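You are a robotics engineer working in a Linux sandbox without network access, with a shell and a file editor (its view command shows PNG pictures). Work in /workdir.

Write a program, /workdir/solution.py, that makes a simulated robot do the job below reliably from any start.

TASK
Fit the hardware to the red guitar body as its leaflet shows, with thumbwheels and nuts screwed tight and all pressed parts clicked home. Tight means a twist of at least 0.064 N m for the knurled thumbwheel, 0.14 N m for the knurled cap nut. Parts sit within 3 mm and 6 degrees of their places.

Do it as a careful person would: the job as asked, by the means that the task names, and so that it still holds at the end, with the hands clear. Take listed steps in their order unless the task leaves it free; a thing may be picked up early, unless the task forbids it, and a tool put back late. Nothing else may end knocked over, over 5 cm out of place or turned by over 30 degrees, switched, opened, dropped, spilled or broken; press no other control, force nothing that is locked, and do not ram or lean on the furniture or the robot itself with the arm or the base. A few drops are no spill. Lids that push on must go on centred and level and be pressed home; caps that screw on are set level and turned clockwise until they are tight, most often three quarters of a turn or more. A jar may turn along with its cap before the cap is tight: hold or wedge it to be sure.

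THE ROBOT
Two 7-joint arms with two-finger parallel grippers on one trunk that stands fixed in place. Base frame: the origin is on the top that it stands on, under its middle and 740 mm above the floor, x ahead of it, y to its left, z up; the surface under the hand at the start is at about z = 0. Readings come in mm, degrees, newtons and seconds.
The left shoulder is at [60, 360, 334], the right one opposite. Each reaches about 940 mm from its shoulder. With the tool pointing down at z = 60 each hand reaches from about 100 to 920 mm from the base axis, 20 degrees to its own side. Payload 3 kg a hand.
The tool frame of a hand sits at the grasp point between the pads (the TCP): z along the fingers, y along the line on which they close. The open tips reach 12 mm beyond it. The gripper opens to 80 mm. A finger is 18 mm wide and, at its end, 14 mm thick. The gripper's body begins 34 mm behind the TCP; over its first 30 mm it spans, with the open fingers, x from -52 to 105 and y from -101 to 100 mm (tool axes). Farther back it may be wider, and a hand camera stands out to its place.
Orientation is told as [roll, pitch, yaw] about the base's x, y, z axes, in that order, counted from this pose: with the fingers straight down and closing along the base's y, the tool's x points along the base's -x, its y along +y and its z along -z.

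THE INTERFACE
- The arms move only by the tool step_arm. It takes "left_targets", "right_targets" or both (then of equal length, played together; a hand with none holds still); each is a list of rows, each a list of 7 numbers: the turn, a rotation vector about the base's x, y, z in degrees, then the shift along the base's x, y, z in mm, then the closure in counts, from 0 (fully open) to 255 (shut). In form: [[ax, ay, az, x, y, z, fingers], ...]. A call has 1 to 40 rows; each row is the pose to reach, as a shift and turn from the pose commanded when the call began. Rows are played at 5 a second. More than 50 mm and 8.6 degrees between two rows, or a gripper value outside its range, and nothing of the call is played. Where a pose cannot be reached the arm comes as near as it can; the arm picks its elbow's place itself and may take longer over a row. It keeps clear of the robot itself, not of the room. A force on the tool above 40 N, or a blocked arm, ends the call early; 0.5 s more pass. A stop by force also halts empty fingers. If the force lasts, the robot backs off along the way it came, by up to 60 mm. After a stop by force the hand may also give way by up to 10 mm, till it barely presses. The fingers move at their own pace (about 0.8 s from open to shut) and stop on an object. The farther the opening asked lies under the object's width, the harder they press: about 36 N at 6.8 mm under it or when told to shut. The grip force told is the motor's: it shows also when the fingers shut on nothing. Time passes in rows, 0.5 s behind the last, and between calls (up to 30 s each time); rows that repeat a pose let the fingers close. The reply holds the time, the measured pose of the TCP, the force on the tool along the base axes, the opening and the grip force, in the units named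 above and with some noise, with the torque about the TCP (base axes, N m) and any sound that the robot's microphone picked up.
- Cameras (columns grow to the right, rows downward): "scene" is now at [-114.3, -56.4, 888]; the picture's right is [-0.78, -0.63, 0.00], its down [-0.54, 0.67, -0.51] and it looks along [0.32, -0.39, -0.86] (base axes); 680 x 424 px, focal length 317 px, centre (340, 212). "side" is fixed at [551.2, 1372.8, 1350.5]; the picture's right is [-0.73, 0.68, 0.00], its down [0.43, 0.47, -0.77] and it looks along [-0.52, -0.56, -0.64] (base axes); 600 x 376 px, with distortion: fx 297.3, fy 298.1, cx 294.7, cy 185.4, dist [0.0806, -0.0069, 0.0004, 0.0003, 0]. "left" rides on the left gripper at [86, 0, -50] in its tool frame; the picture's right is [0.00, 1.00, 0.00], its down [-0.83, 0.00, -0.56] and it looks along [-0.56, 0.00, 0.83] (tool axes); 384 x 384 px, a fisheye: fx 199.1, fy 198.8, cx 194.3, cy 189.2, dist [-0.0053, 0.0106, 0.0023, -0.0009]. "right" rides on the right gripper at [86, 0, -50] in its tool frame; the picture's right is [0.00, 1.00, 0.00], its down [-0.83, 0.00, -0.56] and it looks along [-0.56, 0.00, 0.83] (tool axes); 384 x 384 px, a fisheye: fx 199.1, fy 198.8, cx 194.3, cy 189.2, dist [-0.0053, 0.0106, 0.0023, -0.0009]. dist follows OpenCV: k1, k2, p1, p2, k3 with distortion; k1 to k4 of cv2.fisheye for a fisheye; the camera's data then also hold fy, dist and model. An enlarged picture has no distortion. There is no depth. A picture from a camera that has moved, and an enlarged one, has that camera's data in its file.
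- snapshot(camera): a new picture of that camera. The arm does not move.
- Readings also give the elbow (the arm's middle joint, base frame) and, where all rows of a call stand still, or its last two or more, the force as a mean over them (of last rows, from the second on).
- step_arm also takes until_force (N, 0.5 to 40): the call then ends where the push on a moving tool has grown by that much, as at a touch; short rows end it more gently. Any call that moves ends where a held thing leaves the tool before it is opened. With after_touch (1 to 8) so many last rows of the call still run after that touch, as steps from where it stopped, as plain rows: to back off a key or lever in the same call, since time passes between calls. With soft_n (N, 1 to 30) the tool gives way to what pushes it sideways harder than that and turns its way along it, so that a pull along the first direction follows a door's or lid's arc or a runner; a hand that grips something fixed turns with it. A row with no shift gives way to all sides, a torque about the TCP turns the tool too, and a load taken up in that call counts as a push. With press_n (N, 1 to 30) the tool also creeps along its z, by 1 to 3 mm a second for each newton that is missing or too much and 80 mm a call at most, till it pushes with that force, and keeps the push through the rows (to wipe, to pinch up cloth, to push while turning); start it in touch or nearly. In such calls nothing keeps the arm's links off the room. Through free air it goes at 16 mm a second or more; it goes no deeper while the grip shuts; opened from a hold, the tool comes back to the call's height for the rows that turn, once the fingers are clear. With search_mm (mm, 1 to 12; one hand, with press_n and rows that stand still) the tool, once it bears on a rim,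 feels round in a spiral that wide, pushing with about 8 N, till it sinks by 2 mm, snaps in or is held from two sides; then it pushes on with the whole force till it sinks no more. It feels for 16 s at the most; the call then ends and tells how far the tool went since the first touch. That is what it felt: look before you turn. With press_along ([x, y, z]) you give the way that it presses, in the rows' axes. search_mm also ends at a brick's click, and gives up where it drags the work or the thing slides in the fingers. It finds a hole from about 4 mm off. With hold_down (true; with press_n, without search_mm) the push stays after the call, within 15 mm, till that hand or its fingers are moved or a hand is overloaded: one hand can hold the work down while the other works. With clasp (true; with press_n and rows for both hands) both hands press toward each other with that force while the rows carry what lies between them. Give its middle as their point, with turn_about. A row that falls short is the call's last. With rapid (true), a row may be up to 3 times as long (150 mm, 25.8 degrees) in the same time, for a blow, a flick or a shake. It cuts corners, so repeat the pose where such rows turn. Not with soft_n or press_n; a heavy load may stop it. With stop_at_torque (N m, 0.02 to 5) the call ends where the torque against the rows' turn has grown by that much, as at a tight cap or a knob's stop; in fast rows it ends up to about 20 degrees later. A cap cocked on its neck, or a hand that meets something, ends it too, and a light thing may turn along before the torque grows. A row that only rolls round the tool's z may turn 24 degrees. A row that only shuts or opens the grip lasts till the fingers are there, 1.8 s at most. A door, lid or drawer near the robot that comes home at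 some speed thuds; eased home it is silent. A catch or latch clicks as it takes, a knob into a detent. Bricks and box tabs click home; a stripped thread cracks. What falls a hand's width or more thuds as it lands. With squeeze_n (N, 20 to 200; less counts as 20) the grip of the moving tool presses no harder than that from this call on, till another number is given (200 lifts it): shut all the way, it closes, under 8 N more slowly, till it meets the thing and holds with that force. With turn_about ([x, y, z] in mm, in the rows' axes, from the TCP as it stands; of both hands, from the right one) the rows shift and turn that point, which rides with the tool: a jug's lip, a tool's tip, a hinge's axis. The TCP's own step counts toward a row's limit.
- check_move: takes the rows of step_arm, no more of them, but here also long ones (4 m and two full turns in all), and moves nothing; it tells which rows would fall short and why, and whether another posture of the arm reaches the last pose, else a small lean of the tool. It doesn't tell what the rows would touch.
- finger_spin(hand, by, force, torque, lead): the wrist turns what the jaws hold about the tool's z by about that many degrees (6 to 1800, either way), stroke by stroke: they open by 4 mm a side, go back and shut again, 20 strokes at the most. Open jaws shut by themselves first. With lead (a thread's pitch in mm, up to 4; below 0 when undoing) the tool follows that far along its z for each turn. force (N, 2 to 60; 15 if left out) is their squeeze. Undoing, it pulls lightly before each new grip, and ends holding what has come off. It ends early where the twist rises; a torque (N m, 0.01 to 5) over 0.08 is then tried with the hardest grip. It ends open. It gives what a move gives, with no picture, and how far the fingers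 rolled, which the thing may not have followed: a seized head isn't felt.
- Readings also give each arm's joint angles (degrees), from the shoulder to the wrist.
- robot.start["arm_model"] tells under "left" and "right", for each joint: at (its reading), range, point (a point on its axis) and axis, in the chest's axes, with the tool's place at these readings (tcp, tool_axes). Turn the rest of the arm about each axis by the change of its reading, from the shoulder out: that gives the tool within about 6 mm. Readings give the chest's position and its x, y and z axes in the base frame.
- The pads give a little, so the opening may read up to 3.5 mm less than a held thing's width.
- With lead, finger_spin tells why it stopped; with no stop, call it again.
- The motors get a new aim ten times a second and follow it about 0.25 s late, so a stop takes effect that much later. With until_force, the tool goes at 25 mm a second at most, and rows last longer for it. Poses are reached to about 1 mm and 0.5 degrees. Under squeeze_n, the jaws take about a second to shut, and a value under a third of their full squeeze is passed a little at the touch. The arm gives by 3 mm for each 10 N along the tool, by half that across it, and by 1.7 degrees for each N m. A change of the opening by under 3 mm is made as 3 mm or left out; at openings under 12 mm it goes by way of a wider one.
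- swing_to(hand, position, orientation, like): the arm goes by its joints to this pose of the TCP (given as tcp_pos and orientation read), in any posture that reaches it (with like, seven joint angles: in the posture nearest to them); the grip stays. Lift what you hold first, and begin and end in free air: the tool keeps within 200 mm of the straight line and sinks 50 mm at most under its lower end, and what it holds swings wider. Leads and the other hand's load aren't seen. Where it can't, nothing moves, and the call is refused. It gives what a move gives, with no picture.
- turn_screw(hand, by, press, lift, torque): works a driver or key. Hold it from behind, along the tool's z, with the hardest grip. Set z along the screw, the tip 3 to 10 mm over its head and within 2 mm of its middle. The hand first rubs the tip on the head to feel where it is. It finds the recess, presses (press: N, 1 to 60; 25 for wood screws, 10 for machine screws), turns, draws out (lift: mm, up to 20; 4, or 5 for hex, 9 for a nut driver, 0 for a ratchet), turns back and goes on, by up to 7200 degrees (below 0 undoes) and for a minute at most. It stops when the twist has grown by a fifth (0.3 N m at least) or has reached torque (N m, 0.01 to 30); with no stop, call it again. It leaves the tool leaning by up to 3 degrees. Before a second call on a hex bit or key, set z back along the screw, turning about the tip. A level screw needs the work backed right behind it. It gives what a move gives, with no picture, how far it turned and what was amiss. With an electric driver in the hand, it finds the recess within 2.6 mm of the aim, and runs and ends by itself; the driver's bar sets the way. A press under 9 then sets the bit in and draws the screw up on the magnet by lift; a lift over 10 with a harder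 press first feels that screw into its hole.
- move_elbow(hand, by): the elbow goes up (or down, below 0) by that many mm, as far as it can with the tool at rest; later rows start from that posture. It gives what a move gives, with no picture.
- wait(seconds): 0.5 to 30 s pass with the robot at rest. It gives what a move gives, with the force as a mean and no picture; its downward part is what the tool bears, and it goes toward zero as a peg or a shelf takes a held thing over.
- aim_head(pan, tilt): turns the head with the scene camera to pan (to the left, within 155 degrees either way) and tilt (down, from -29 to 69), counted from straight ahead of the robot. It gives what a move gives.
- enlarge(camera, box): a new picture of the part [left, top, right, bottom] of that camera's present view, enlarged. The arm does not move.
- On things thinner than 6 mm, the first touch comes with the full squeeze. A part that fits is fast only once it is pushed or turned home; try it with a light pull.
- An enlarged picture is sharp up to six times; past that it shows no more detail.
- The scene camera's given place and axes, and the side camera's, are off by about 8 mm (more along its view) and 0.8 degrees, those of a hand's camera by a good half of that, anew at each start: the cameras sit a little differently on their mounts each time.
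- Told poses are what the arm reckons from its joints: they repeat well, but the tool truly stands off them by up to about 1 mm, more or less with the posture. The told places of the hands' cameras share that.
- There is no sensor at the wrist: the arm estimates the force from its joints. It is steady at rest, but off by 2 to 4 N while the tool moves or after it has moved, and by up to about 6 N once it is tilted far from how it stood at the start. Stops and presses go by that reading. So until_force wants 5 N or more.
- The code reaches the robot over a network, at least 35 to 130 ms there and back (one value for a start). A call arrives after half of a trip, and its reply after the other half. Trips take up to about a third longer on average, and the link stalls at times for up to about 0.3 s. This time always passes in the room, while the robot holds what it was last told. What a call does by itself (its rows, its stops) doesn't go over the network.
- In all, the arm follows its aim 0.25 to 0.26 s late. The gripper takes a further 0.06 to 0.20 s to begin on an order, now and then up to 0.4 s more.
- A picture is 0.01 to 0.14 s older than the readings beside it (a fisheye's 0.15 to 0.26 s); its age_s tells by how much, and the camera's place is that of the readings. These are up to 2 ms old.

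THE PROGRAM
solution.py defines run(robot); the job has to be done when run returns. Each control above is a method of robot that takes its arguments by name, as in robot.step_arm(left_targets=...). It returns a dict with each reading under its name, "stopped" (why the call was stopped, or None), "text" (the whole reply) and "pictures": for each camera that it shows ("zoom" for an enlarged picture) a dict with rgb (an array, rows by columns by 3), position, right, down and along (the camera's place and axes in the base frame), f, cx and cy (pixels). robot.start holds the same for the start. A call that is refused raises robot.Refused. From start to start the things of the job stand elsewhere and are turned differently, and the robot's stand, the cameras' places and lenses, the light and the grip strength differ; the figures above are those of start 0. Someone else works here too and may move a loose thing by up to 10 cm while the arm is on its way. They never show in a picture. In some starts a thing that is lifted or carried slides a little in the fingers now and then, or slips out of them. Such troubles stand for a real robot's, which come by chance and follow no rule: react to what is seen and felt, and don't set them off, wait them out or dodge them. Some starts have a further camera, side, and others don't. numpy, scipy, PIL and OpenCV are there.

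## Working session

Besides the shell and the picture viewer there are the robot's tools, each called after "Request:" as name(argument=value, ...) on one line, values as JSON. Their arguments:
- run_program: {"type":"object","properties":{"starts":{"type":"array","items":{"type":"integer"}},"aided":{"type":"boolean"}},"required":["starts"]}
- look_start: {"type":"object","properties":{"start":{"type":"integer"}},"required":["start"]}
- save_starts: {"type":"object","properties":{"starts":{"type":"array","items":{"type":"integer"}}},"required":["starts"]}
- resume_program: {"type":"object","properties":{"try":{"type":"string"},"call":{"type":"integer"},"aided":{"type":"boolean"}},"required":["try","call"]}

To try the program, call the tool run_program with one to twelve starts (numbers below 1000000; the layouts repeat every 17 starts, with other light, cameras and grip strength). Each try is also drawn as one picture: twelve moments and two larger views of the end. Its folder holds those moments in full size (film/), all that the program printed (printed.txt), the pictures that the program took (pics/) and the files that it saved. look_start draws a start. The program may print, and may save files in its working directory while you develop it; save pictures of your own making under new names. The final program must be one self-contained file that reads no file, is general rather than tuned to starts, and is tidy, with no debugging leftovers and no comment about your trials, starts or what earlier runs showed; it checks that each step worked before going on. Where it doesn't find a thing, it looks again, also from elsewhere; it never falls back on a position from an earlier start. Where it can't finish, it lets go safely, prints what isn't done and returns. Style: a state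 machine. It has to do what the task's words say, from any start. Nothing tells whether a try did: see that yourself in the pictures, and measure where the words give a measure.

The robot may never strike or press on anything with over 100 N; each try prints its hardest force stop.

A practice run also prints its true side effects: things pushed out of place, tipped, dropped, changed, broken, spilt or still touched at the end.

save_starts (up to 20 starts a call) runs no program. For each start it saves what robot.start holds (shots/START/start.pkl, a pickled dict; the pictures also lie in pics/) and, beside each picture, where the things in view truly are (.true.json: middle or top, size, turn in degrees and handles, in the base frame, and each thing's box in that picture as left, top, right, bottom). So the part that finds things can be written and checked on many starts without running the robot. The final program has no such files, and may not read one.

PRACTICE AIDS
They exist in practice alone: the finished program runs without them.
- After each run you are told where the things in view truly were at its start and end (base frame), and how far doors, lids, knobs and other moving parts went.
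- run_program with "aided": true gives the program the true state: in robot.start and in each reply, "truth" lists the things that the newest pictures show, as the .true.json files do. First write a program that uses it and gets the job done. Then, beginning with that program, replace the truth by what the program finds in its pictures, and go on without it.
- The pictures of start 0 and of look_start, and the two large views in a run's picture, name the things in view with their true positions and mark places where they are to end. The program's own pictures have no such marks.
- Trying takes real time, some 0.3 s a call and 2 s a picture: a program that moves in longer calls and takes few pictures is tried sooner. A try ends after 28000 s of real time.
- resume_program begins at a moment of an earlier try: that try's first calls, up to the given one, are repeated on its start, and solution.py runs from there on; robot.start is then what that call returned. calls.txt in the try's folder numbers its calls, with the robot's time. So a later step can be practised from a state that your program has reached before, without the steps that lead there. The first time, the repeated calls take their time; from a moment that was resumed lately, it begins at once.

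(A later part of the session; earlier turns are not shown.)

```bash
cd /workdir; sed -n 330,600p src/70_job.py; cat dev/harness.py
```

```text
        arm.rise()
        arm.set_gap(gap)
        tool = self.come_above(self.guitar @ self.place @ pose(x, y, seat.kind.height + 12, yaw=yaw), 180 if gap else 30, 9)
        touched = arm.move(raised(tool, -4), pace=1.5, until_force=9)
        for force in (14, 22, 30) if seat.press and touched else ():
            if not arm.snapped:
                arm.press(force)
        arm.relax()
        low_enough = bool(touched) and arm.tool[2, 3] < tool[2, 3] + 2
        self.fast = arm.snapped or (low_enough and (not seat.press or self.reworks > 1))
        return State.CHECK

    def check(self):
        """Looks whether the part sits in its place. Where eye and touch disagree, it is worked on again."""
        arm, seat, part, kind = self.arm, self.seat, self.part, self.seat.kind
        arm.rise(35)
        arm.set_gap(70)
        self.see_guitar()
        seated = self.guitar @ self.place
        view = arm.look(carry(seated, kind.height / 2 * UP), kind.radius + 14)
        shape = Assembly([(kind.shape, self.place)], [])
        T = best_pose([view], shape, self.guitar @ offsets(z=np.arange(-4, 8.1, 0.5)))
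        T = fit_shape([view], shape, T, seated, (0.3, 0.3, 3, 1, 1, bool(kind.symmetry)))
        high, sure = (inverse(seated) @ T @ self.place)[2, 3], agreement(view, shape, T)
        astray = best_pose([view], kind.shape, raised(seated, seat.catch / 2) @ surroundings(bool(kind.symmetry)))
        arm.rise()
        if apart(astray, seated) > 4 and agreement(view, kind.shape, astray) > sure + 0.15:
            print(f"The {kind.name} lies beside its place.")
            part.pose, self.fast, self.reworks = astray, False, 3
        looks_home = sure > 0.4 and high < (0.7 * seat.catch if seat.torque else 3.5)
        if self.fast and (looks_home or self.reworks > 1):
            print(f"Step {seat.step}: the {kind.name} is fitted ({high:+.1f} mm, {sure:.2f}).")
            seat.done = part.fitted = True
            self.inserted, self.strikes = False, 0
            return State.CHOOSE
        print(f"The {kind.name} is not home yet ({high:+.1f} mm, {sure:.2f}).")
        self.strikes += 1
        if self.reworks < 3:
            return State.SCREW if seat.torque else State.PRESS
        self.inserted = False
        self.chores.append(part)
        return State.CHOOSE

    # -- getting out of trouble

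    def recover(self):
        """Gets the hand clear after a setback, and goes on from what it then holds."""
        arm, part = self.arm, self.part
        if not self.right.calibrated:
            return State.START
        if self.held is not None and self.is_holding():
            arm.rise()
            return State.CARRY if self.strikes % 3 and not self.chores else State.SET_DOWN
        if self.held is not None:
            part.pose = pose(*arm.tool[:2, 3])
        self.let_go(max(self.grasp.gap if self.grasp else 0, arm.read("finger_gap")))
        arm.rise()
        if self.inserted:
            self.come_above(self.guitar @ self.place @ pose(z=part.kind.height + 12), 30, 35)
            return State.CHECK
        if not self.surveys or self.strikes % 6 == 0:
            return State.SURVEY
        return State.SEEK if part else State.CHOOSE

    def finish(self):
        """Sets down what the hand still holds, takes the hand away and tells how things stand."""
        arm = self.arm
        undone = [seat.kind.name for seat in self.seats if not seat.done]
        print("Not done: " + ", ".join(undone) if undone else "All the hardware is fitted.")
        if self.held is not None:
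            arm.move(raised(arm.tool, 10 - arm.tool[2, 3]), pace=3, until_force=8)
            self.let_go(self.grasp.gap)
        arm.rise()
        arm.park()
        return State.DONE

    # -- what the states share

    def take_up(self, arm):
        """Goes on with this arm, with the other one out of its way."""
        if arm is not self.arm:
            self.arm.park()
            self.arm = arm
        if not arm.calibrated:
            self.calibrate(arm, [])

    def calibrate(self, arm, views):
        """Finds the error of a hand's camera on the guitar; the first arm also fixes the guitar's pose."""
        guitar, known = self.room.guitar, arm.other.calibrated
        for x, y, z, yaw, pitch in ((0, 0, 220, 0, 10), (0, 30, 140, -80, 0), (0, -60, 140, 80, 0), (0, 0, 200, 150, 10),
                                    (0, 0, 200, -150, 10), (0, 60, 110, 0, 0), (-20, -60, 110, 0, 0)):
            if arm.go(guitar @ pose(x, y, z, yaw=yaw, pitch=pitch) @ FINGERS_DOWN):
                views.append(arm.look(carry(guitar, np.array([-10.0, y, 0])), 0.8 * z))
        for yaw, distance in ((0, 200), (90, 300), (180, 220), (-90, 260), (45, 180), (-45, 340), (135, 240)):
            if len(views) < 5 and arm.face(carry(guitar, np.array([-30.0, 70, 0])), distance, [yaw]):
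                views.append(arm.look(carry(guitar, np.array([-20.0, 40, 0])), 150))
        filled = [seat.pose[:3, 3] for seat in self.seats if seat.done]
        cavities = [cavity for cavity in GUITAR_CAVITIES if all(cavity.distance(point) > 0 for point in filled)]
        if len(views) < 2 or not cavities:
            raise Setback(f"the {arm.side} camera does not see enough of the guitar")
        guitar, error, share = fit_guitar(views, cavities, guitar, arm.error, known)
        if share < 0.5:
            raise Setback(f"the {arm.side} camera does not make out the guitar's cavities")
        self.room.guitar, arm.error, arm.calibrated = guitar, error, True

    def viewpoints(self):
        """Points of the bench round the guitar, row by row in a zigzag."""
        columns = (290, 150, -10, -175, -330)
        points = np.array([(x, y, -GUITAR_TOP) for row, y in enumerate((-370, -220, -60, 100, 265, 440))
                           for x in columns[::1 if row % 2 else -1] if abs(x) > 100 or abs(y) > 150])
        points = carry(self.room.guitar, points)
        from_feet = np.linalg.norm(points[:, None, :2] - self.room.arm_feet, axis=2).min(1)
        return points[(self.room.distance(points + 100 * UP) > -15) & (from_feet > 100)]

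    def find_again(self, part, views, half, floors):
        """Renews a part's pose from views of the square round it; False if they do not show it."""
        sightings = find_parts(views, self.room, part.pose[:2, 3], half, {part.kind: self.wanted[part.kind]}, floors)
        for sighting in sift(sightings, {part.kind: 1}, [other for other in self.room.parts if other is not part]):
            part.pose = sighting.pose
            return True
        return False

    def look_closer(self, views):
        """Refines the part's pose with one more view, unless the part is hidden; returns the views that count."""
        part, kind = self.part, self.part.kind
        view = self.arm.look(carry(part.pose, kind.body.top * UP), kind.radius + 16)
        view = view if part.pose[2, 3] >= GUITAR_TOP else view.without(self.room.guitar_outline)
        if view.shows(carry(part.pose, kind.probes)).mean() < 0.6:
            return views
        T = part.pose if views else best_pose([view], kind.shape, part.pose @ surroundings(bool(kind.symmetry)))
        T = fit_shape(views + [view], kind.shape, T, T, (2, 2, 0.7 * len(views), 0, 0, 3 * bool(kind.symmetry)))
        if agreement(view, kind.shape, T) > max(0.4, LEAST_SCORE.get(kind, 0) - 0.12) - 0.1 * len(views):
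            part.pose = raised(T, part.pose[2, 3] - T[2, 3])
            return views + [view]
        if not part.sighted:
            raise Setback("it is not where it was")
        return views

    def will_be_awkward(self, part):
        """Whether a part stands on another one, or will have no square grasp when its turn comes."""
        earlier = list(itertools.takewhile(lambda seat: seat.kind is not part.kind, self.seats))
        then = copy.copy(self.room)
        then.parts = ([Part(seat.kind, then.guitar @ seat.pose) for seat in earlier]
                      + [other for other in then.loose if all(other.kind is not seat.kind for seat in earlier)])
        return (part.pose[2, 3] > part.kind.rest + 1
                or Approach(self.arms, then, part, self.random).to_fit().cost > self.COMFORTABLE)

    def reach_down(self, tool):
        """Lowers the hand to a pose; returns by how much it falls short."""
        arm = self.arm
        arm.ease(backed(self.room, tool, 30), within=0.35)
        arm.move(tool, pace=10, until_force=10)
        arm.settle()
        return np.linalg.norm(arm.tool[:3, 3] - tool[:3, 3])

    def stroke(self, part, nudge, above):
        """Makes a nudge, beginning a little above its pose."""
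        arm, way = self.arm, pose(*part.pose[:3, :3] @ nudge.push)
        arm.way = way_out(self.room, part.pose @ nudge.tool)
        if self.reach_down(raised(part.pose @ nudge.tool, above)) > 2:
            raise Setback("the hand did not get down to it")
        start = arm.tool
        if nudge.drag:
            arm.move(raised(start, -5), pace=1.5, until_force=7)
            arm.play(arm.rows(arm.tool, 3) * 2 + arm.rows(way @ arm.tool, 3), press_n=5, press_along=[0, 0, -1])
        else:
            arm.move(way @ start, pace=5, until_force=12)
            arm.move(pose(*-2 * unit(way[:3, 3])) @ arm.tool)
        part.pose = pose(*(arm.tool - start)[:2, 3]) @ part.pose
        arm.way = way_out(self.room, arm.tool)
        arm.rise()

    def come_above(self, spot, step, height):
        """Takes the empty hand to a height above a spot, turned by the best multiple of `step`; returns its pose there."""
        self.arm.rise()
        tools = spot @ offsets(yaw=range(0, 360, step)) @ FINGERS_DOWN
        _, posture, tool = cheapest(self.arm, [(0, T, T) for T in tools], rolling=self.seat.torque > 0)
        if posture is None:
            raise Setback("the arm does not reach its seat")
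        self.arm.travel(posture)
        self.arm.ease(raised(tool, height))
        return tool

    def is_holding(self):
        width = self.grasp.grip.width
        return max(1.2, width - 4.5) < self.arm.read("finger_gap") < width + 2.5

    def see_held(self, held, least=-np.inf):
        """The part's pose in the hand as the camera sees it, and how sure that is. Below `least` it looks farther."""
        kind = self.part.kind
        view = self.arm.look(carry(self.arm.tool @ held, kind.height / 2 * UP), kind.radius + 6)
        pads = pose(*carry(view.tool, 6 * UP), yaw=heading(view.tool @ pose(yaw=90)) - 90)
        for slides in (offsets(x=[0]), offsets(x=np.arange(-3, 3.1), z=np.arange(-7, 1.1), pitch=range(-45, 46, 3))):
            T = best_pose([view], kind.shape, pads @ slides @ inverse(pads) @ view.tool @ held)
            T = fit_shape([view], kind.shape, T, pads, (0.5, 0.3, 1.5, 0.5, 4, bool(kind.symmetry)), (2, 1.2, 0.7, 0.4))
            if agreement(view, kind.shape, T) > least:
                break
        return inverse(view.tool) @ T, agreement(view, kind.shape, T)

    def follow_slide(self):
        """Takes account of how the part has slid in the fingers; False if the camera cannot tell."""
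        if not self.is_holding():
            raise Setback("it has slipped out of the fingers")
        former, former_sure = self.first_sight
        sight, sure = self.see_held(former, 0.7 * former_sure)
        if sure < max(0.25, 0.5 * former_sure):
            return False
        slide = sight @ inverse(former)
        if np.linalg.norm(sight[:3, 3] - former[:3, 3]) > 0.8 or lean(slide) > 1.5:
            self.held, self.first_sight = slide @ self.held, (sight, sure)
        if lean(slide) > 8:
            raise Setback(f"it has turned by {lean(slide):.0f} degrees in the fingers")
        return True

    def see_guitar(self):
        """Finds the guitar anew round the seat, as this posture's camera sees it."""
        guitar = self.room.guitar
        view = self.arm.look((guitar @ self.place)[:3, 3], 75)
        fitted = [(part.kind.shape, inverse(guitar) @ part.pose) for part in self.room.parts
                  if part.fitted or (part is self.part and self.inserted)]
        in_hand = [] if self.held is None else [(self.part.kind.shape, inverse(guitar) @ view.tool @ self.held)]
        scene = Assembly([(Shape(GUITAR_FIXTURES.blocks[:-4], GUITAR_CAVITIES), np.eye(4)), *fitted], in_hand)
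        self.guitar = fit_shape([view], scene, guitar, guitar @ self.place, (1, 1, 0.7, 0.1, 0.1, 0.2))

    def seated_tool(self):
        return self.guitar @ self.place @ inverse(self.held)

    def height(self):
        """How high the held part is above its seat."""
        return self.arm.tool[2, 3] - self.seated_tool()[2, 3]

    def let_go(self, gap):
        self.arm.relax()
        self.arm.set_gap(gap)
        self.held, self.arm.load = None, np.zeros((0, 3))


def gripped(part, grip, tool):
    """A part's pose in the tool frame once the fingers have centred it and turned it along their pads."""
    held = inverse(tool) @ part.pose
    _, across, _, middle = (held @ grip.frame)[:3].T
    if not part.kind.symmetry:
        return pose(y=-middle[1]) @ held
    skew = np.cross(across, (0, np.sign(across[1]), 0))
    return twist((0, 0, 0, *np.degrees(np.arcsin(np.linalg.norm(skew))) * unit(skew))) @ pose(y=-middle @ across / across[1]) @ held


def run(robot):
    Job(robot).run()
# runs the job with logging
import sys,traceback,time,os,re,pickle
sys.path.insert(0,'/workdir/dev')
os.environ.setdefault('OMP_NUM_THREADS','1')
import sol
from sol import *
from tap import Tap
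from pfit import draw
cv2.setNumThreads(1)
np.set_printoptions(suppress=True,linewidth=200,precision=2)
N=int(re.search(r'start(\d+)',os.getcwd()).group(1)) if 'start' in os.getcwd() else -1
def vec(T): return np.r_[T[:3,3],Rotation.from_matrix(T[:3,:3]).as_rotvec(degrees=True)]
class Stop(Exception): pass
def main(robot,stop_at=None,keep=False,prepare=None,seats=99,limit=9000):
    so=sys.stdout; sys.stdout=open('log.txt','w',buffering=1); t0=time.time(); tap=Tap(robot,keep); job=Job(tap); cur=['']
    fit0=sol.fit_shape
    def fit(views,shape,start,frame,spread,*a):
        T=fit0(views,shape,start,frame,spread,*a)
        if cur[0] not in('SURVEY','SEEK','SIGHT'):
            who=sys._getframe(1).f_code.co_name; v=views[-1]
            print('      #%d %s d'%(tap.n,who),vec(inverse(frame)@T@inverse(start)@frame),'%.2f'%agreement(v,shape,T))
            cv2.imwrite('o%04d_%s.jpg'%(tap.n,who),draw(v,shape,T))
        return T
    sol.fit_shape=fit
    stroke0=job.stroke
    def stroke(part,g,above):
        if job.stuck: print('  [%d %.0fs cpu%.0f] STROKE %s%s c%d tilt%d'%(tap.n,tap.last['clock'],time.process_time(),part.pose[:2,3].round(),(part.pose[:3,:3]@g.push)[:2].round(),g.cost,180-lean(g.tool)))
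        stroke0(part,g,above)
    job.stroke=stroke
    for st in State:
        if st.name=='DONE': continue
        def wrap(st=st,f=getattr(job,st.name.lower())):
            cur[0]=tap.tag=st.name
            if st.name==stop_at or st.name=='CHOOSE' and (sum(s.done for s in job.seats)>=seats or tap.last['clock']>limit): raise Stop
            tap.f.write('== %s\n'%st.name); x=''
            if st.name=='LOCATE': g=job.grasp; x='%s at %s %s c%d %s tilt%d q%s'%(job.part.kind.name,job.part.pose[:3,3].round(),g.arm.side,g.cost,'wield' if job.stuck else 'square' if not job.chores else 'relay' if g.push is None else '%s%s'%('drag' if g.drag else 'push',(job.part.pose[:3,:3]@g.push).round()),180-lean(g.tool),g.posture.round())
            if st.name in('SIGHT','SEEK','PLAN'): x='%s %s'%(job.part.kind.name,job.part.pose[:3,3].round(1))
            if st.name in('SNAP','SCREW','RELEASE') and job.held is not None: x='h%.1f snapped=%s'%(job.height(),job.arm.snapped)
            print('  [%d %.0fs cpu%.0f] %s %s'%(tap.n,tap.last['clock'],time.process_time(),st.name,x))
            if st.name in('CHOOSE','SURVEY','SEEK','SIGHT'):
                try: pickle.dump(dict(room=job.room,seats=job.seats,errors=[a.error for a in job.arms],cal=[a.calibrated for a in job.arms],side=job.arm.side,surveys=job.surveys,chores=job.chores,part=job.part,strikes=job.strikes,state=st.name),open('s%04d.pkl'%tap.n,'wb'))
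                except Exception as e: print('no pickle',e)
            r=f()
            if st.name=='SURVEY': print('   stock:',' '.join('%s(%d,%d,%d)%.2f%s'%(p.kind.name.split()[-1][:5],*p.pose[:3,3].round(),p.score,'*'*(p in job.chores)) for p in job.room.loose))
            if st.name in('SEEK','SIGHT') and r.name=='CHOOSE': print('   stock: found',job.part.pose[:3,3].round(1),'%.0f'%heading(job.part.pose))
            return r
        setattr(job,st.name.lower(),wrap)
    try:
        if prepare: prepare(job)
        job.run()
    except Stop: pass
    except Exception: traceback.print_exc(file=sys.stdout)
    if keep: tap.save(G=job.room.guitar,error=job.arms[0].error)
    sys.stdout=so
    print('done %d/20, setbacks %d, %.0f s, real %.0f, cpu %.0f'%(sum(s.done for s in job.seats),open('log.txt').read().count('] RECOVER'),tap.last['clock'],time.time()-t0,time.process_time()))
```

```bash
cd /workdir; cat src/40_view.py src/45_search.py
```

```text
# ---------------------------------------------------------------------------------- seeing

CAMERA = np.array([[0, -0.8269, -0.5623, 86.2], [1, 0, 0, 0], [0, -0.5623, 0.8269, -50.85], [0, 0, 0, 1]])


class View:
    """An undistorted picture of a hand camera. `error` holds that camera's mounting error and tilt."""

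    def __init__(self, picture, error, gap):
        self.rgb, self.f = picture["rgb"], picture["f"]
        self.centre = np.array([picture["cx"], picture["cy"]])
        self.told = np.eye(4)
        self.told[:3] = np.transpose([picture[key] for key in ("right", "down", "along", "position")])
        self.told[:3, :3] = Rotation.from_matrix(self.told[:3, :3]).as_matrix()
        self.correct(error)
        self.open = np.ones(self.rgb.shape[:2], np.uint8)
        for low, high in hand_boxes(gap)[np.r_[:2, -6:0]]:
            skin = carry(self.tool, box_skin(low - 0.7, high + 0.7, 30))
            ahead = skin[(skin - self.eye) @ self.camera[:3, 2] > 5]
            cv2.fillConvexPoly(self.open, cv2.convexHull(np.round(self.project(ahead)).astype(np.int32)), 0)
        self.open[:3] = self.open[-3:] = self.open[:, :3] = self.open[:, -3:] = 0

    def correct(self, error):
        level = self.told.copy()
        level[:3, :3] = twist((0, 0, 0, *error[6:]))[:3, :3] @ level[:3, :3]
        self.camera, self.tool = level @ twist(error[:6]), level @ inverse(CAMERA)
        self.eye = self.camera[:3, 3]

    def project(self, points):
        local = (points - self.eye) @ self.camera[:3, :3]
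        return self.f * local[..., :2] / np.maximum(local[..., 2:], 1e-3) + self.centre

    def shows(self, points):
        """Whether points lie in the picture, and not behind the camera's own hand."""
        return self.sample(self.open, points)[..., 0] > 0

    def without(self, outline):
        """The view without what lies behind an outline."""
        view = copy.copy(self)
        view.open = cv2.fillPoly(self.open.copy(), [np.round(self.project(outline).clip(-1e4, 1e4)).astype(np.int32)], 0)
        return view

    def scale(self, point):
        """Pixels for each mm at a point."""
        return self.f / np.linalg.norm(point - self.eye)

    @cached_property
    def tones(self):
        """The picture on a scale on which equal contrasts are equal steps, in light and in shadow."""
        return cv2.GaussianBlur(np.log(self.rgb.astype(np.float32) + 12), (0, 0), 1.0)

    @cached_property
    def grain(self):
        return edge_field(self.tones, 2.5)

    @cached_property
    def tints(self):
        """The picture's colours as they differ from those of the green mat near by."""
        tints = self.tones @ np.float32([[1 / 3, 1, 0], [1 / 3, -1, 1], [1 / 3, 0, -1]])
        mat = np.float32((tints[..., 1:2] < -0.025) & (tints[..., 2:] > 0.05)) * self.open[..., None]
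        small = cv2.resize(np.dstack([tints * mat, mat]), None, fx=0.125, fy=0.125, interpolation=cv2.INTER_AREA)
        near = cv2.GaussianBlur(small, (0, 0), 3 * self.f / self.eye[2]) + 0.01 * small.mean((0, 1)) + 1e-9
        return tints - cv2.resize(near[..., :3] / near[..., 3:], self.open.shape[::-1])

    def slide(self, point, z):
        """Moves a point along its line of sight to the height z."""
        return self.eye + (point - self.eye) * (z - self.eye[2]) / (point[2] - self.eye[2])

    def sample(self, image, points):
        return pick(image, self.project(points))

    def find_edges(self, image, points, tangents, reach, rising=False):
        """Searches across model edges for the image's edges: their pixels, normals and strengths."""
        pixels = self.project(points)
        along = unit(self.project(points + 0.1 * tangents) - pixels)
        across = np.c_[-along[:, 1], along[:, 0]]
        reach = max(2.5, reach * self.scale(points.mean(0)))
        steps = np.arange(-np.ceil(reach) - 1, np.ceil(reach) + 1.1, 0.5)
        lines = pixels[:, None] + steps[:, None] * across[:, None]
        profile = sum(pick(image, lines + side * along[:, None]) for side in (-1.5, 0, 1.5)) / 3
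        slope, steps = profile[:, 4:] - profile[:, :-4], steps[2:-2]
        slope = slope[..., 0] if rising else np.linalg.norm(slope, axis=2)
        peaks = (slope[:, 1:-1] >= slope[:, :-2]) & (slope[:, 1:-1] > slope[:, 2:])
        best = 1 + np.argmax(peaks * slope[:, 1:-1] * np.exp(-0.5 * (steps[1:-1] / reach) ** 2), 1)
        before, peak, after = (slope[np.arange(len(best)), best + k] for k in (-1, 0, 1))
        shift = steps[best] + np.clip(0.25 * (before - after) / np.minimum(before - 2 * peak + after, -1e-6), -0.5, 0.5)
        return pixels + shift[:, None] * across, across, peak * peaks.any(1) * self.shows(points)


def pick(image, pixels):
    """The image's values at these pixels, with the channels last."""
    grid = np.clip(pixels, -10, 5000).astype(np.float32).reshape(len(pixels), -1, 2)
    values = cv2.remap(image, grid[..., 0], grid[..., 1], cv2.INTER_LINEAR, borderMode=cv2.BORDER_REPLICATE)
    return values.reshape(*pixels.shape[:-1], -1)


def edge_field(tones, blur):
    """Two channels that hold each edge's direction as a doubled angle, with a length of about 1 on a clear edge."""
    gx, gy = (cv2.Sobel(tones, cv2.CV_32F, *order, scale=1 / 8) for order in ((1, 0), (0, 1)))
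    xx, yy, xy = dot(gx, gx), dot(gy, gy), dot(gx, gy)
    energy = 0.5 * (xx + yy) + cv2.GaussianBlur(xx + yy, (0, 0), blur) * 0.7 + 0.0004
    return np.dstack([xx - yy, 2 * xy]) / energy[..., None]


def ground_grid(centre, half, cell, z):
    """A rectangle of level points round a centre; rows run along x, columns along y."""
    axes = [middle + np.arange(-reach, reach + cell / 2, cell) for middle, reach in zip(centre, np.broadcast_to(half, 2))]
    return np.stack(np.meshgrid(*axes, [z], indexing="ij"), -1)[:, :, 0]


def redness(rgb):
    """A channel in which the lacquer stands out, whatever white glare lies on it."""
    return cv2.GaussianBlur(rgb.astype(np.float32) @ np.float32([1, -2, 1]), (0, 0), 1.0)


def spot_guitar(view):
    """The guitar's rough pose from its red top with the cavities in it, or None."""
    grid = ground_grid(view.slide(view.eye + view.camera[:3, 2], GUITAR_TOP), 520, 2, GUITAR_TOP)
    red = view.sample(redness(view.rgb) / (view.rgb.mean(2, dtype=np.float32) + 10), grid)[..., 0]
    red = (np.clip(red * 4, -1, 1) * view.shows(grid)).astype(np.float32)
    patch = ground_grid((0, 0), 240, 2, 0)
    best, found = 0.55, None
    for yaw in range(-20, 21, 2):
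        body = np.zeros(patch.shape[:2], np.uint8)
        corners = carry(pose(yaw=yaw), at_height(GUITAR_OUTLINE, 0))[:, 1::-1]
        cv2.fillPoly(body, [np.round(corners / 2 + 120).astype(np.int32)], 1)
        local = carry(pose(yaw=-yaw), patch)
        top = body * np.all([cavity.distance(local) > 0 for cavity in GUITAR_CAVITIES], 0)
        template = ((2.0 * top - 1) * cv2.dilate(body, np.ones((15, 15)))).astype(np.float32)
        match = cv2.filter2D(red, -1, template, borderType=cv2.BORDER_CONSTANT) / np.abs(template).sum()
        if match.max() > best:
            best, found = match.max(), pose(*grid[np.unravel_index(match.argmax(), match.shape)], yaw=yaw)
    return found


def fit_guitar(views, cavities, guitar, error, guitar_known=False):
    """Fits a camera's error, and the guitar's pose unless it is known, to the rims of the cavities."""
    points, normals = (np.vstack(part) for part in zip(*(cavity.outline(3) for cavity in cavities)))
    points, tangents = at_height(points, 0), at_height(normals[:, ::-1] * (-1, 1), 0)
    images = [redness(view.rgb) for view in views]
    spread = np.r_[[8] * 3, [1] * 3, 0.05, 0.05, 0.01, [0.01 if guitar_known else 100] * 3]

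    def placed(values):
        for view in views:
            view.correct(values[:9])
        return guitar @ pose(*values[9:11], yaw=values[11])

    def misses(values):
        rim = carry(placed(values), points)
        return np.concatenate([dot(view.project(rim) - pixels, across)[strength > 6]
                               for view, (pixels, across, strength) in zip(views, seen)] + [values / spread])

    values = np.r_[error, 0, 0, 0]
    for reach in (10, 8, 5, 3, 1.5, 0.8, 0.8):
        T = placed(values)
        seen = [view.find_edges(image, carry(T, points), tangents @ T[:3, :3].T, reach, rising=True)
                for view, image in zip(views, images)]
        result = least_squares(misses, values, loss="cauchy", f_scale=max(0.5, reach / 2))
        values = result.x
    shown = sum(view.shows(carry(T, points)).sum() for view in views)
    return placed(values), values[:9], (np.abs(result.fun[:-12]) < 1).sum() / max(shown, 100)


def edge_match(view, poses, points, tangents):
    """How well a picture's edges follow a shape's edges, for each of a stack of poses."""
    placed = carry(poses, points)
    pixels = view.project(placed)
    along = unit(view.project(carry(poses, points + 0.1 * tangents)) - pixels)
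    doubled = np.stack([along[..., 1] ** 2 - along[..., 0] ** 2, -2 * along[..., 0] * along[..., 1]], -1)
    shown = pick(view.open, pixels)[..., 0]
    return (dot(pick(view.grain, pixels), doubled) * shown).sum(1) / np.maximum(shown.sum(1), 0.3 * len(points))


def offsets(**ranges):
    """A stack of small poses: a grid over the named coordinates."""
    return np.array([pose(**dict(zip(ranges, values))) for values in itertools.product(*ranges.values())])


@cache
def surroundings(turning):
    """The poses that a thing may have come to by a small mishap."""
    steps = np.arange(-14, 14.1)
    return offsets(x=steps, y=steps, yaw=np.arange(-10, 10.1, 2) if turning else [0])


def best_pose(views, shape, poses):
    """Of a stack of poses, the one that suits the pictures best."""
    middle, matches = inverse(poses[len(poses) // 2]), 0
    for view in views:
        edges = shape.edges(carry(middle, view.eye))
        matches += np.concatenate([edge_match(view, poses[k:k + 200], *edges) for k in range(0, len(poses), 200)])
    return poses[np.argmax(matches)]


def fit_shape(views, shape, start, frame, spread, reaches=(1.2, 0.7, 0.4)):
    """Refines a shape's pose on the pictures' edges. `spread` is the expected shift and turn in the axes of `frame`."""
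    spread, values = np.maximum(spread, 1e-3), np.zeros(6)

    def placed(values):
        return frame @ twist(values) @ inverse(frame) @ start

    def misses(values):
        T = placed(values)
        off = np.concatenate([dot(view.project(carry(T, points)) - pixels, across) / view.scale(T[:3, 3]) * weight
                              for view, points, pixels, across, weight in seen])
        return np.r_[np.sign(off) * reach / 2 * np.sqrt(np.log1p((2 * off / reach) ** 2)), 0.8 * values / spread]

    for reach in reaches:
        T, seen = placed(values), []
        for view in views:
            points, tangents = shape.edges(carry(inverse(T), view.eye))
            pixels, across, strength = view.find_edges(view.tones, carry(T, points), tangents @ T[:3, :3].T, reach)
            seen.append((view, points, pixels, across, np.sqrt(np.clip(strength / 0.25 - 0.15, 0, 1))))
        values = least_squares(misses, values, x_scale=spread, max_nfev=12).x
    return placed(values)


def agreement(view, shape, T):
    return edge_match(view, T[None], *shape.edges(carry(inverse(T), view.eye)))[0]


# ---------------------------------------------------------------------------------- finding parts

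# Plain shapes match more easily by chance; glare dulls the edges of the gold pickup.
LEAST_SCORE = {TAILPIECE: 0.7, THUMBWHEEL: 0.7, CAP_NUT: 0.62, PICKGUARD: 0.8, RING: 0.65, GOLD_PICKUP: 0.37}


def colour_miss(tints, colour):
    """How far tints are from a colour; 1 is as far as the light usually takes it. Glare bleaches gold."""
    miss = np.linalg.norm((tints - np.float32(colour)) / np.float32((0.45, 0.1, 0.15)), axis=-1)
    return np.minimum(miss, 1.2 + 0.4 * colour_miss(tints, GLARE)) if colour is GOLD else miss


def draw_plan(views, grid):
    """The bench from above, in two channels of edges and three of tints. Steep views count most."""
    total, cell = np.zeros((*grid.shape[:2], 6), np.float32), grid[1, 0, 0] - grid[0, 0, 0]
    for view in views:
        cells = 8 * np.argwhere(view.shows(grid[::8, ::8]))
        if len(cells):
            window = tuple(slice(max(low - 8, 0), high + 9) for low, high in zip(cells.min(0), cells.max(0)))
            pixels, blur = view.project(grid[window]), max(0.1, 0.5 * cell * view.f / view.eye[2] - 0.6)
            share = pick(cv2.erode(view.open, np.ones((3, 3))), pixels) * unit(view.eye - grid[window])[..., 2:] ** 8
            edges = edge_field(pick(cv2.GaussianBlur(view.tones, (0, 0), blur), pixels), 1.5)
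            total[window] += share * np.dstack([edges, pick(view.tints, pixels), np.ones_like(share)])
    return total[..., :5] / (total[..., 5:] + 0.01)


@cache
def stencils(kind, cell):
    """For each turn of a part, the directions of its main edges and the places of its colour in a plan."""
    points, tangents = kind.shape.edges(np.array([0, 0, 1e4]))
    level = np.abs(points[:, 2] - kind.body.top - 1.5) < 3
    half, made = int(kind.radius * 1.2 / cell) + 3, []
    for yaw in np.arange(0, kind.symmetry or 1, 70 * cell / kind.radius):
        edge, inner = (np.round(carry(pose(yaw=yaw), spots) / cell).astype(int) + half
                       for spots in (points[level], kind.probes))
        x, y, _ = carry(pose(yaw=yaw), tangents[level]).T
        stencil = np.zeros((2 * half + 1, 2 * half + 1, 3), np.float32)
        np.add.at(stencil[..., :2], (edge[:, 0], edge[:, 1]), np.c_[x * x - y * y, -2 * x * y] / len(x))
        np.add.at(stencil[..., 2], (inner[:, 0], inner[:, 1]), 0.5 / len(inner))
        made.append((yaw, stencil))
    return made


def likely_poses(kind, cell, grid, plan, free, count):
    """The poses, seen from above, at which a plan suits a part best."""
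    layers = np.dstack([plan[..., :2], np.exp(-colour_miss(plan[..., 2:], kind.colour) ** 2 / 4)])
    layers = cv2.copyMakeBorder(layers, *[len(stencils(kind, cell)[0][1]) // 2] * 4, cv2.BORDER_CONSTANT)
    best, yaws = np.zeros(free.shape, np.float32), np.zeros(free.shape)
    for yaw, stencil in stencils(kind, cell):
        match = cv2.matchTemplate(layers, stencil, cv2.TM_CCORR) * free
        yaws[match > best], best = yaw, np.maximum(match, best)
    peaks = np.argwhere((best > 0.25) & (best == cv2.dilate(best, np.ones((9, 9)))))
    peaks = sorted(map(tuple, peaks), key=lambda peak: -best[peak])[:count]
    return [pose(*grid[peak][:2], yaw=yaws[peak]) for peak in peaks]


def colour_penalty(views, kind, T):
    """What a part's score loses if it has the wrong colour in every view."""
    misses = []
    for view in views:
        spots = carry(T, kind.probes[~kind.shape.hides(kind.probes, carry(inverse(T), view.eye))])
        if len(spots) > 4 and view.shows(spots).sum() > 4:
            misses.append(colour_miss(np.median(view.sample(view.tints, spots)[view.shows(spots)], 0), kind.colour))
    return 0.2 * max(0, min(misses, default=9) - 0.9) ** 2


def examine(views, kind, T):
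    """Refines a part's pose on the views that show it best, and scores it."""
    worth = [view.shows(carry(T, kind.probes)).mean() * unit(view.eye - T[:3, 3])[2] for view in views]
    views = [views[k] for k in np.argsort(worth)[:-4:-1] if worth[k] > 0.35]
    if colour_penalty(views, kind, T) > 1.5:
        return Part(kind, T)
    steps, floor, stereo = np.arange(-3, 3.1), T[2, 3], len(views) > 1
    perches = np.array([0, THUMBWHEEL.height] if kind in (SWITCH, JACK) and stereo else [0])   # a flange can hide a wheel
    turns = steps[::2] * 30 / kind.radius if kind.symmetry else [0]
    T = best_pose(views, kind.shape, T @ offsets(x=steps, y=steps, z=perches, yaw=turns))
    T = fit_shape(views, kind.shape, T, T, (1.5, 1.5, 0.5 * stereo, 0, 0, 2 * bool(kind.symmetry)), (1.5, 1.5))
    score = np.sort([agreement(view, kind.shape, T) for view in views])[-2:].mean() - colour_penalty(views, kind, T)
    T[2, 3] = min(floor + perches, key=lambda z: abs(z - T[2, 3]))
    return Part(kind, T, score)


def find_parts(views, room, centre, half, wanted, floors=()):
    """Sightings in a rectangle of the bench, where such parts are laid out or else at the heights `floors`."""
    bench_views = [view.without(room.guitar_outline) for view in views]
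    plans, found = {}, []
    for kind, count in wanted.items():
        for floor in floors or [kind.rest]:
            showing = views if floor >= GUITAR_TOP else bench_views
            cell = 1.5 if not kind.symmetry else 2 if kind.body.width < 20 else 3
            z = 4 * round((floor + kind.body.top + 1) / 4)
            if (cell, z) not in plans:
                grid = ground_grid(centre, half, cell, z)
                plans[cell, z] = grid, draw_plan(showing, grid), room.is_free(grid, floor)
            found += [examine(showing, kind, raised(T, floor))
                      for T in likely_poses(kind, cell, *plans[cell, z], 2 * count + 2)]
    return [part for part in found if part.score > LEAST_SCORE.get(part.kind, 0.45)]


def overlap(a, b):
    """Whether two sightings claim the same spot."""
    def inside(a, b):
        return (b.kind.body.distance(carry(inverse(b.pose) @ a.pose, a.kind.probes)) < 0).mean()
    return max(inside(a, b), inside(b, a)) > 0.15


def sift(sightings, wanted, known):
    """The surest sightings that can all be true beside the known parts."""
    parts = []
    for part in sorted(sightings, key=lambda part: -part.score):
        if (sum(other.kind is part.kind for other in parts) < wanted[part.kind]
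                and not any(overlap(part, other) for other in parts + known)):
            parts.append(part)
    return parts


def find_clutter(views, room, centre, half):
    """The outlines of what else stands on the bench. A stand ends just under the parts that rest on it."""
    grid = ground_grid(centre, half, 1.5, 12)
    tints = cv2.GaussianBlur(draw_plan([view.without(room.guitar_outline) for view in views], grid)[..., 2:], (0, 0), 1.5)
    free = room.is_free(grid, 0, foot_radius=150) & (room.distance(grid + 60 * UP) > 45) & (grid[..., 0] > 0)
    for part in room.parts:
        if not part.kind.rest:
            free &= part.kind.body.distance(carry(inverse(part.pose), grid)) > 4
    free = cv2.erode(free.astype(np.uint8), np.ones((7, 7)))
    things = cv2.morphologyEx(free * ((tints[..., 1] > 0.14) | (tints[..., 2] < -0.2)), cv2.MORPH_OPEN, np.ones((13, 13)))
    outlines = []
    for contour in cv2.findContours(things, cv2.RETR_EXTERNAL, cv2.CHAIN_APPROX_SIMPLE)[0]:
        columns, rows = cv2.convexHull(contour)[:, 0].T
        outline = grid[rows, columns, :2]
        rests = [part.kind.rest - 4.5 for part in room.parts
                 if cv2.pointPolygonTest(np.float32(outline), tuple(part.pose[:2, 3]), False) > 0]
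        outlines.append(at_height(outline, min(rests, default=30)))
    return outlines
```

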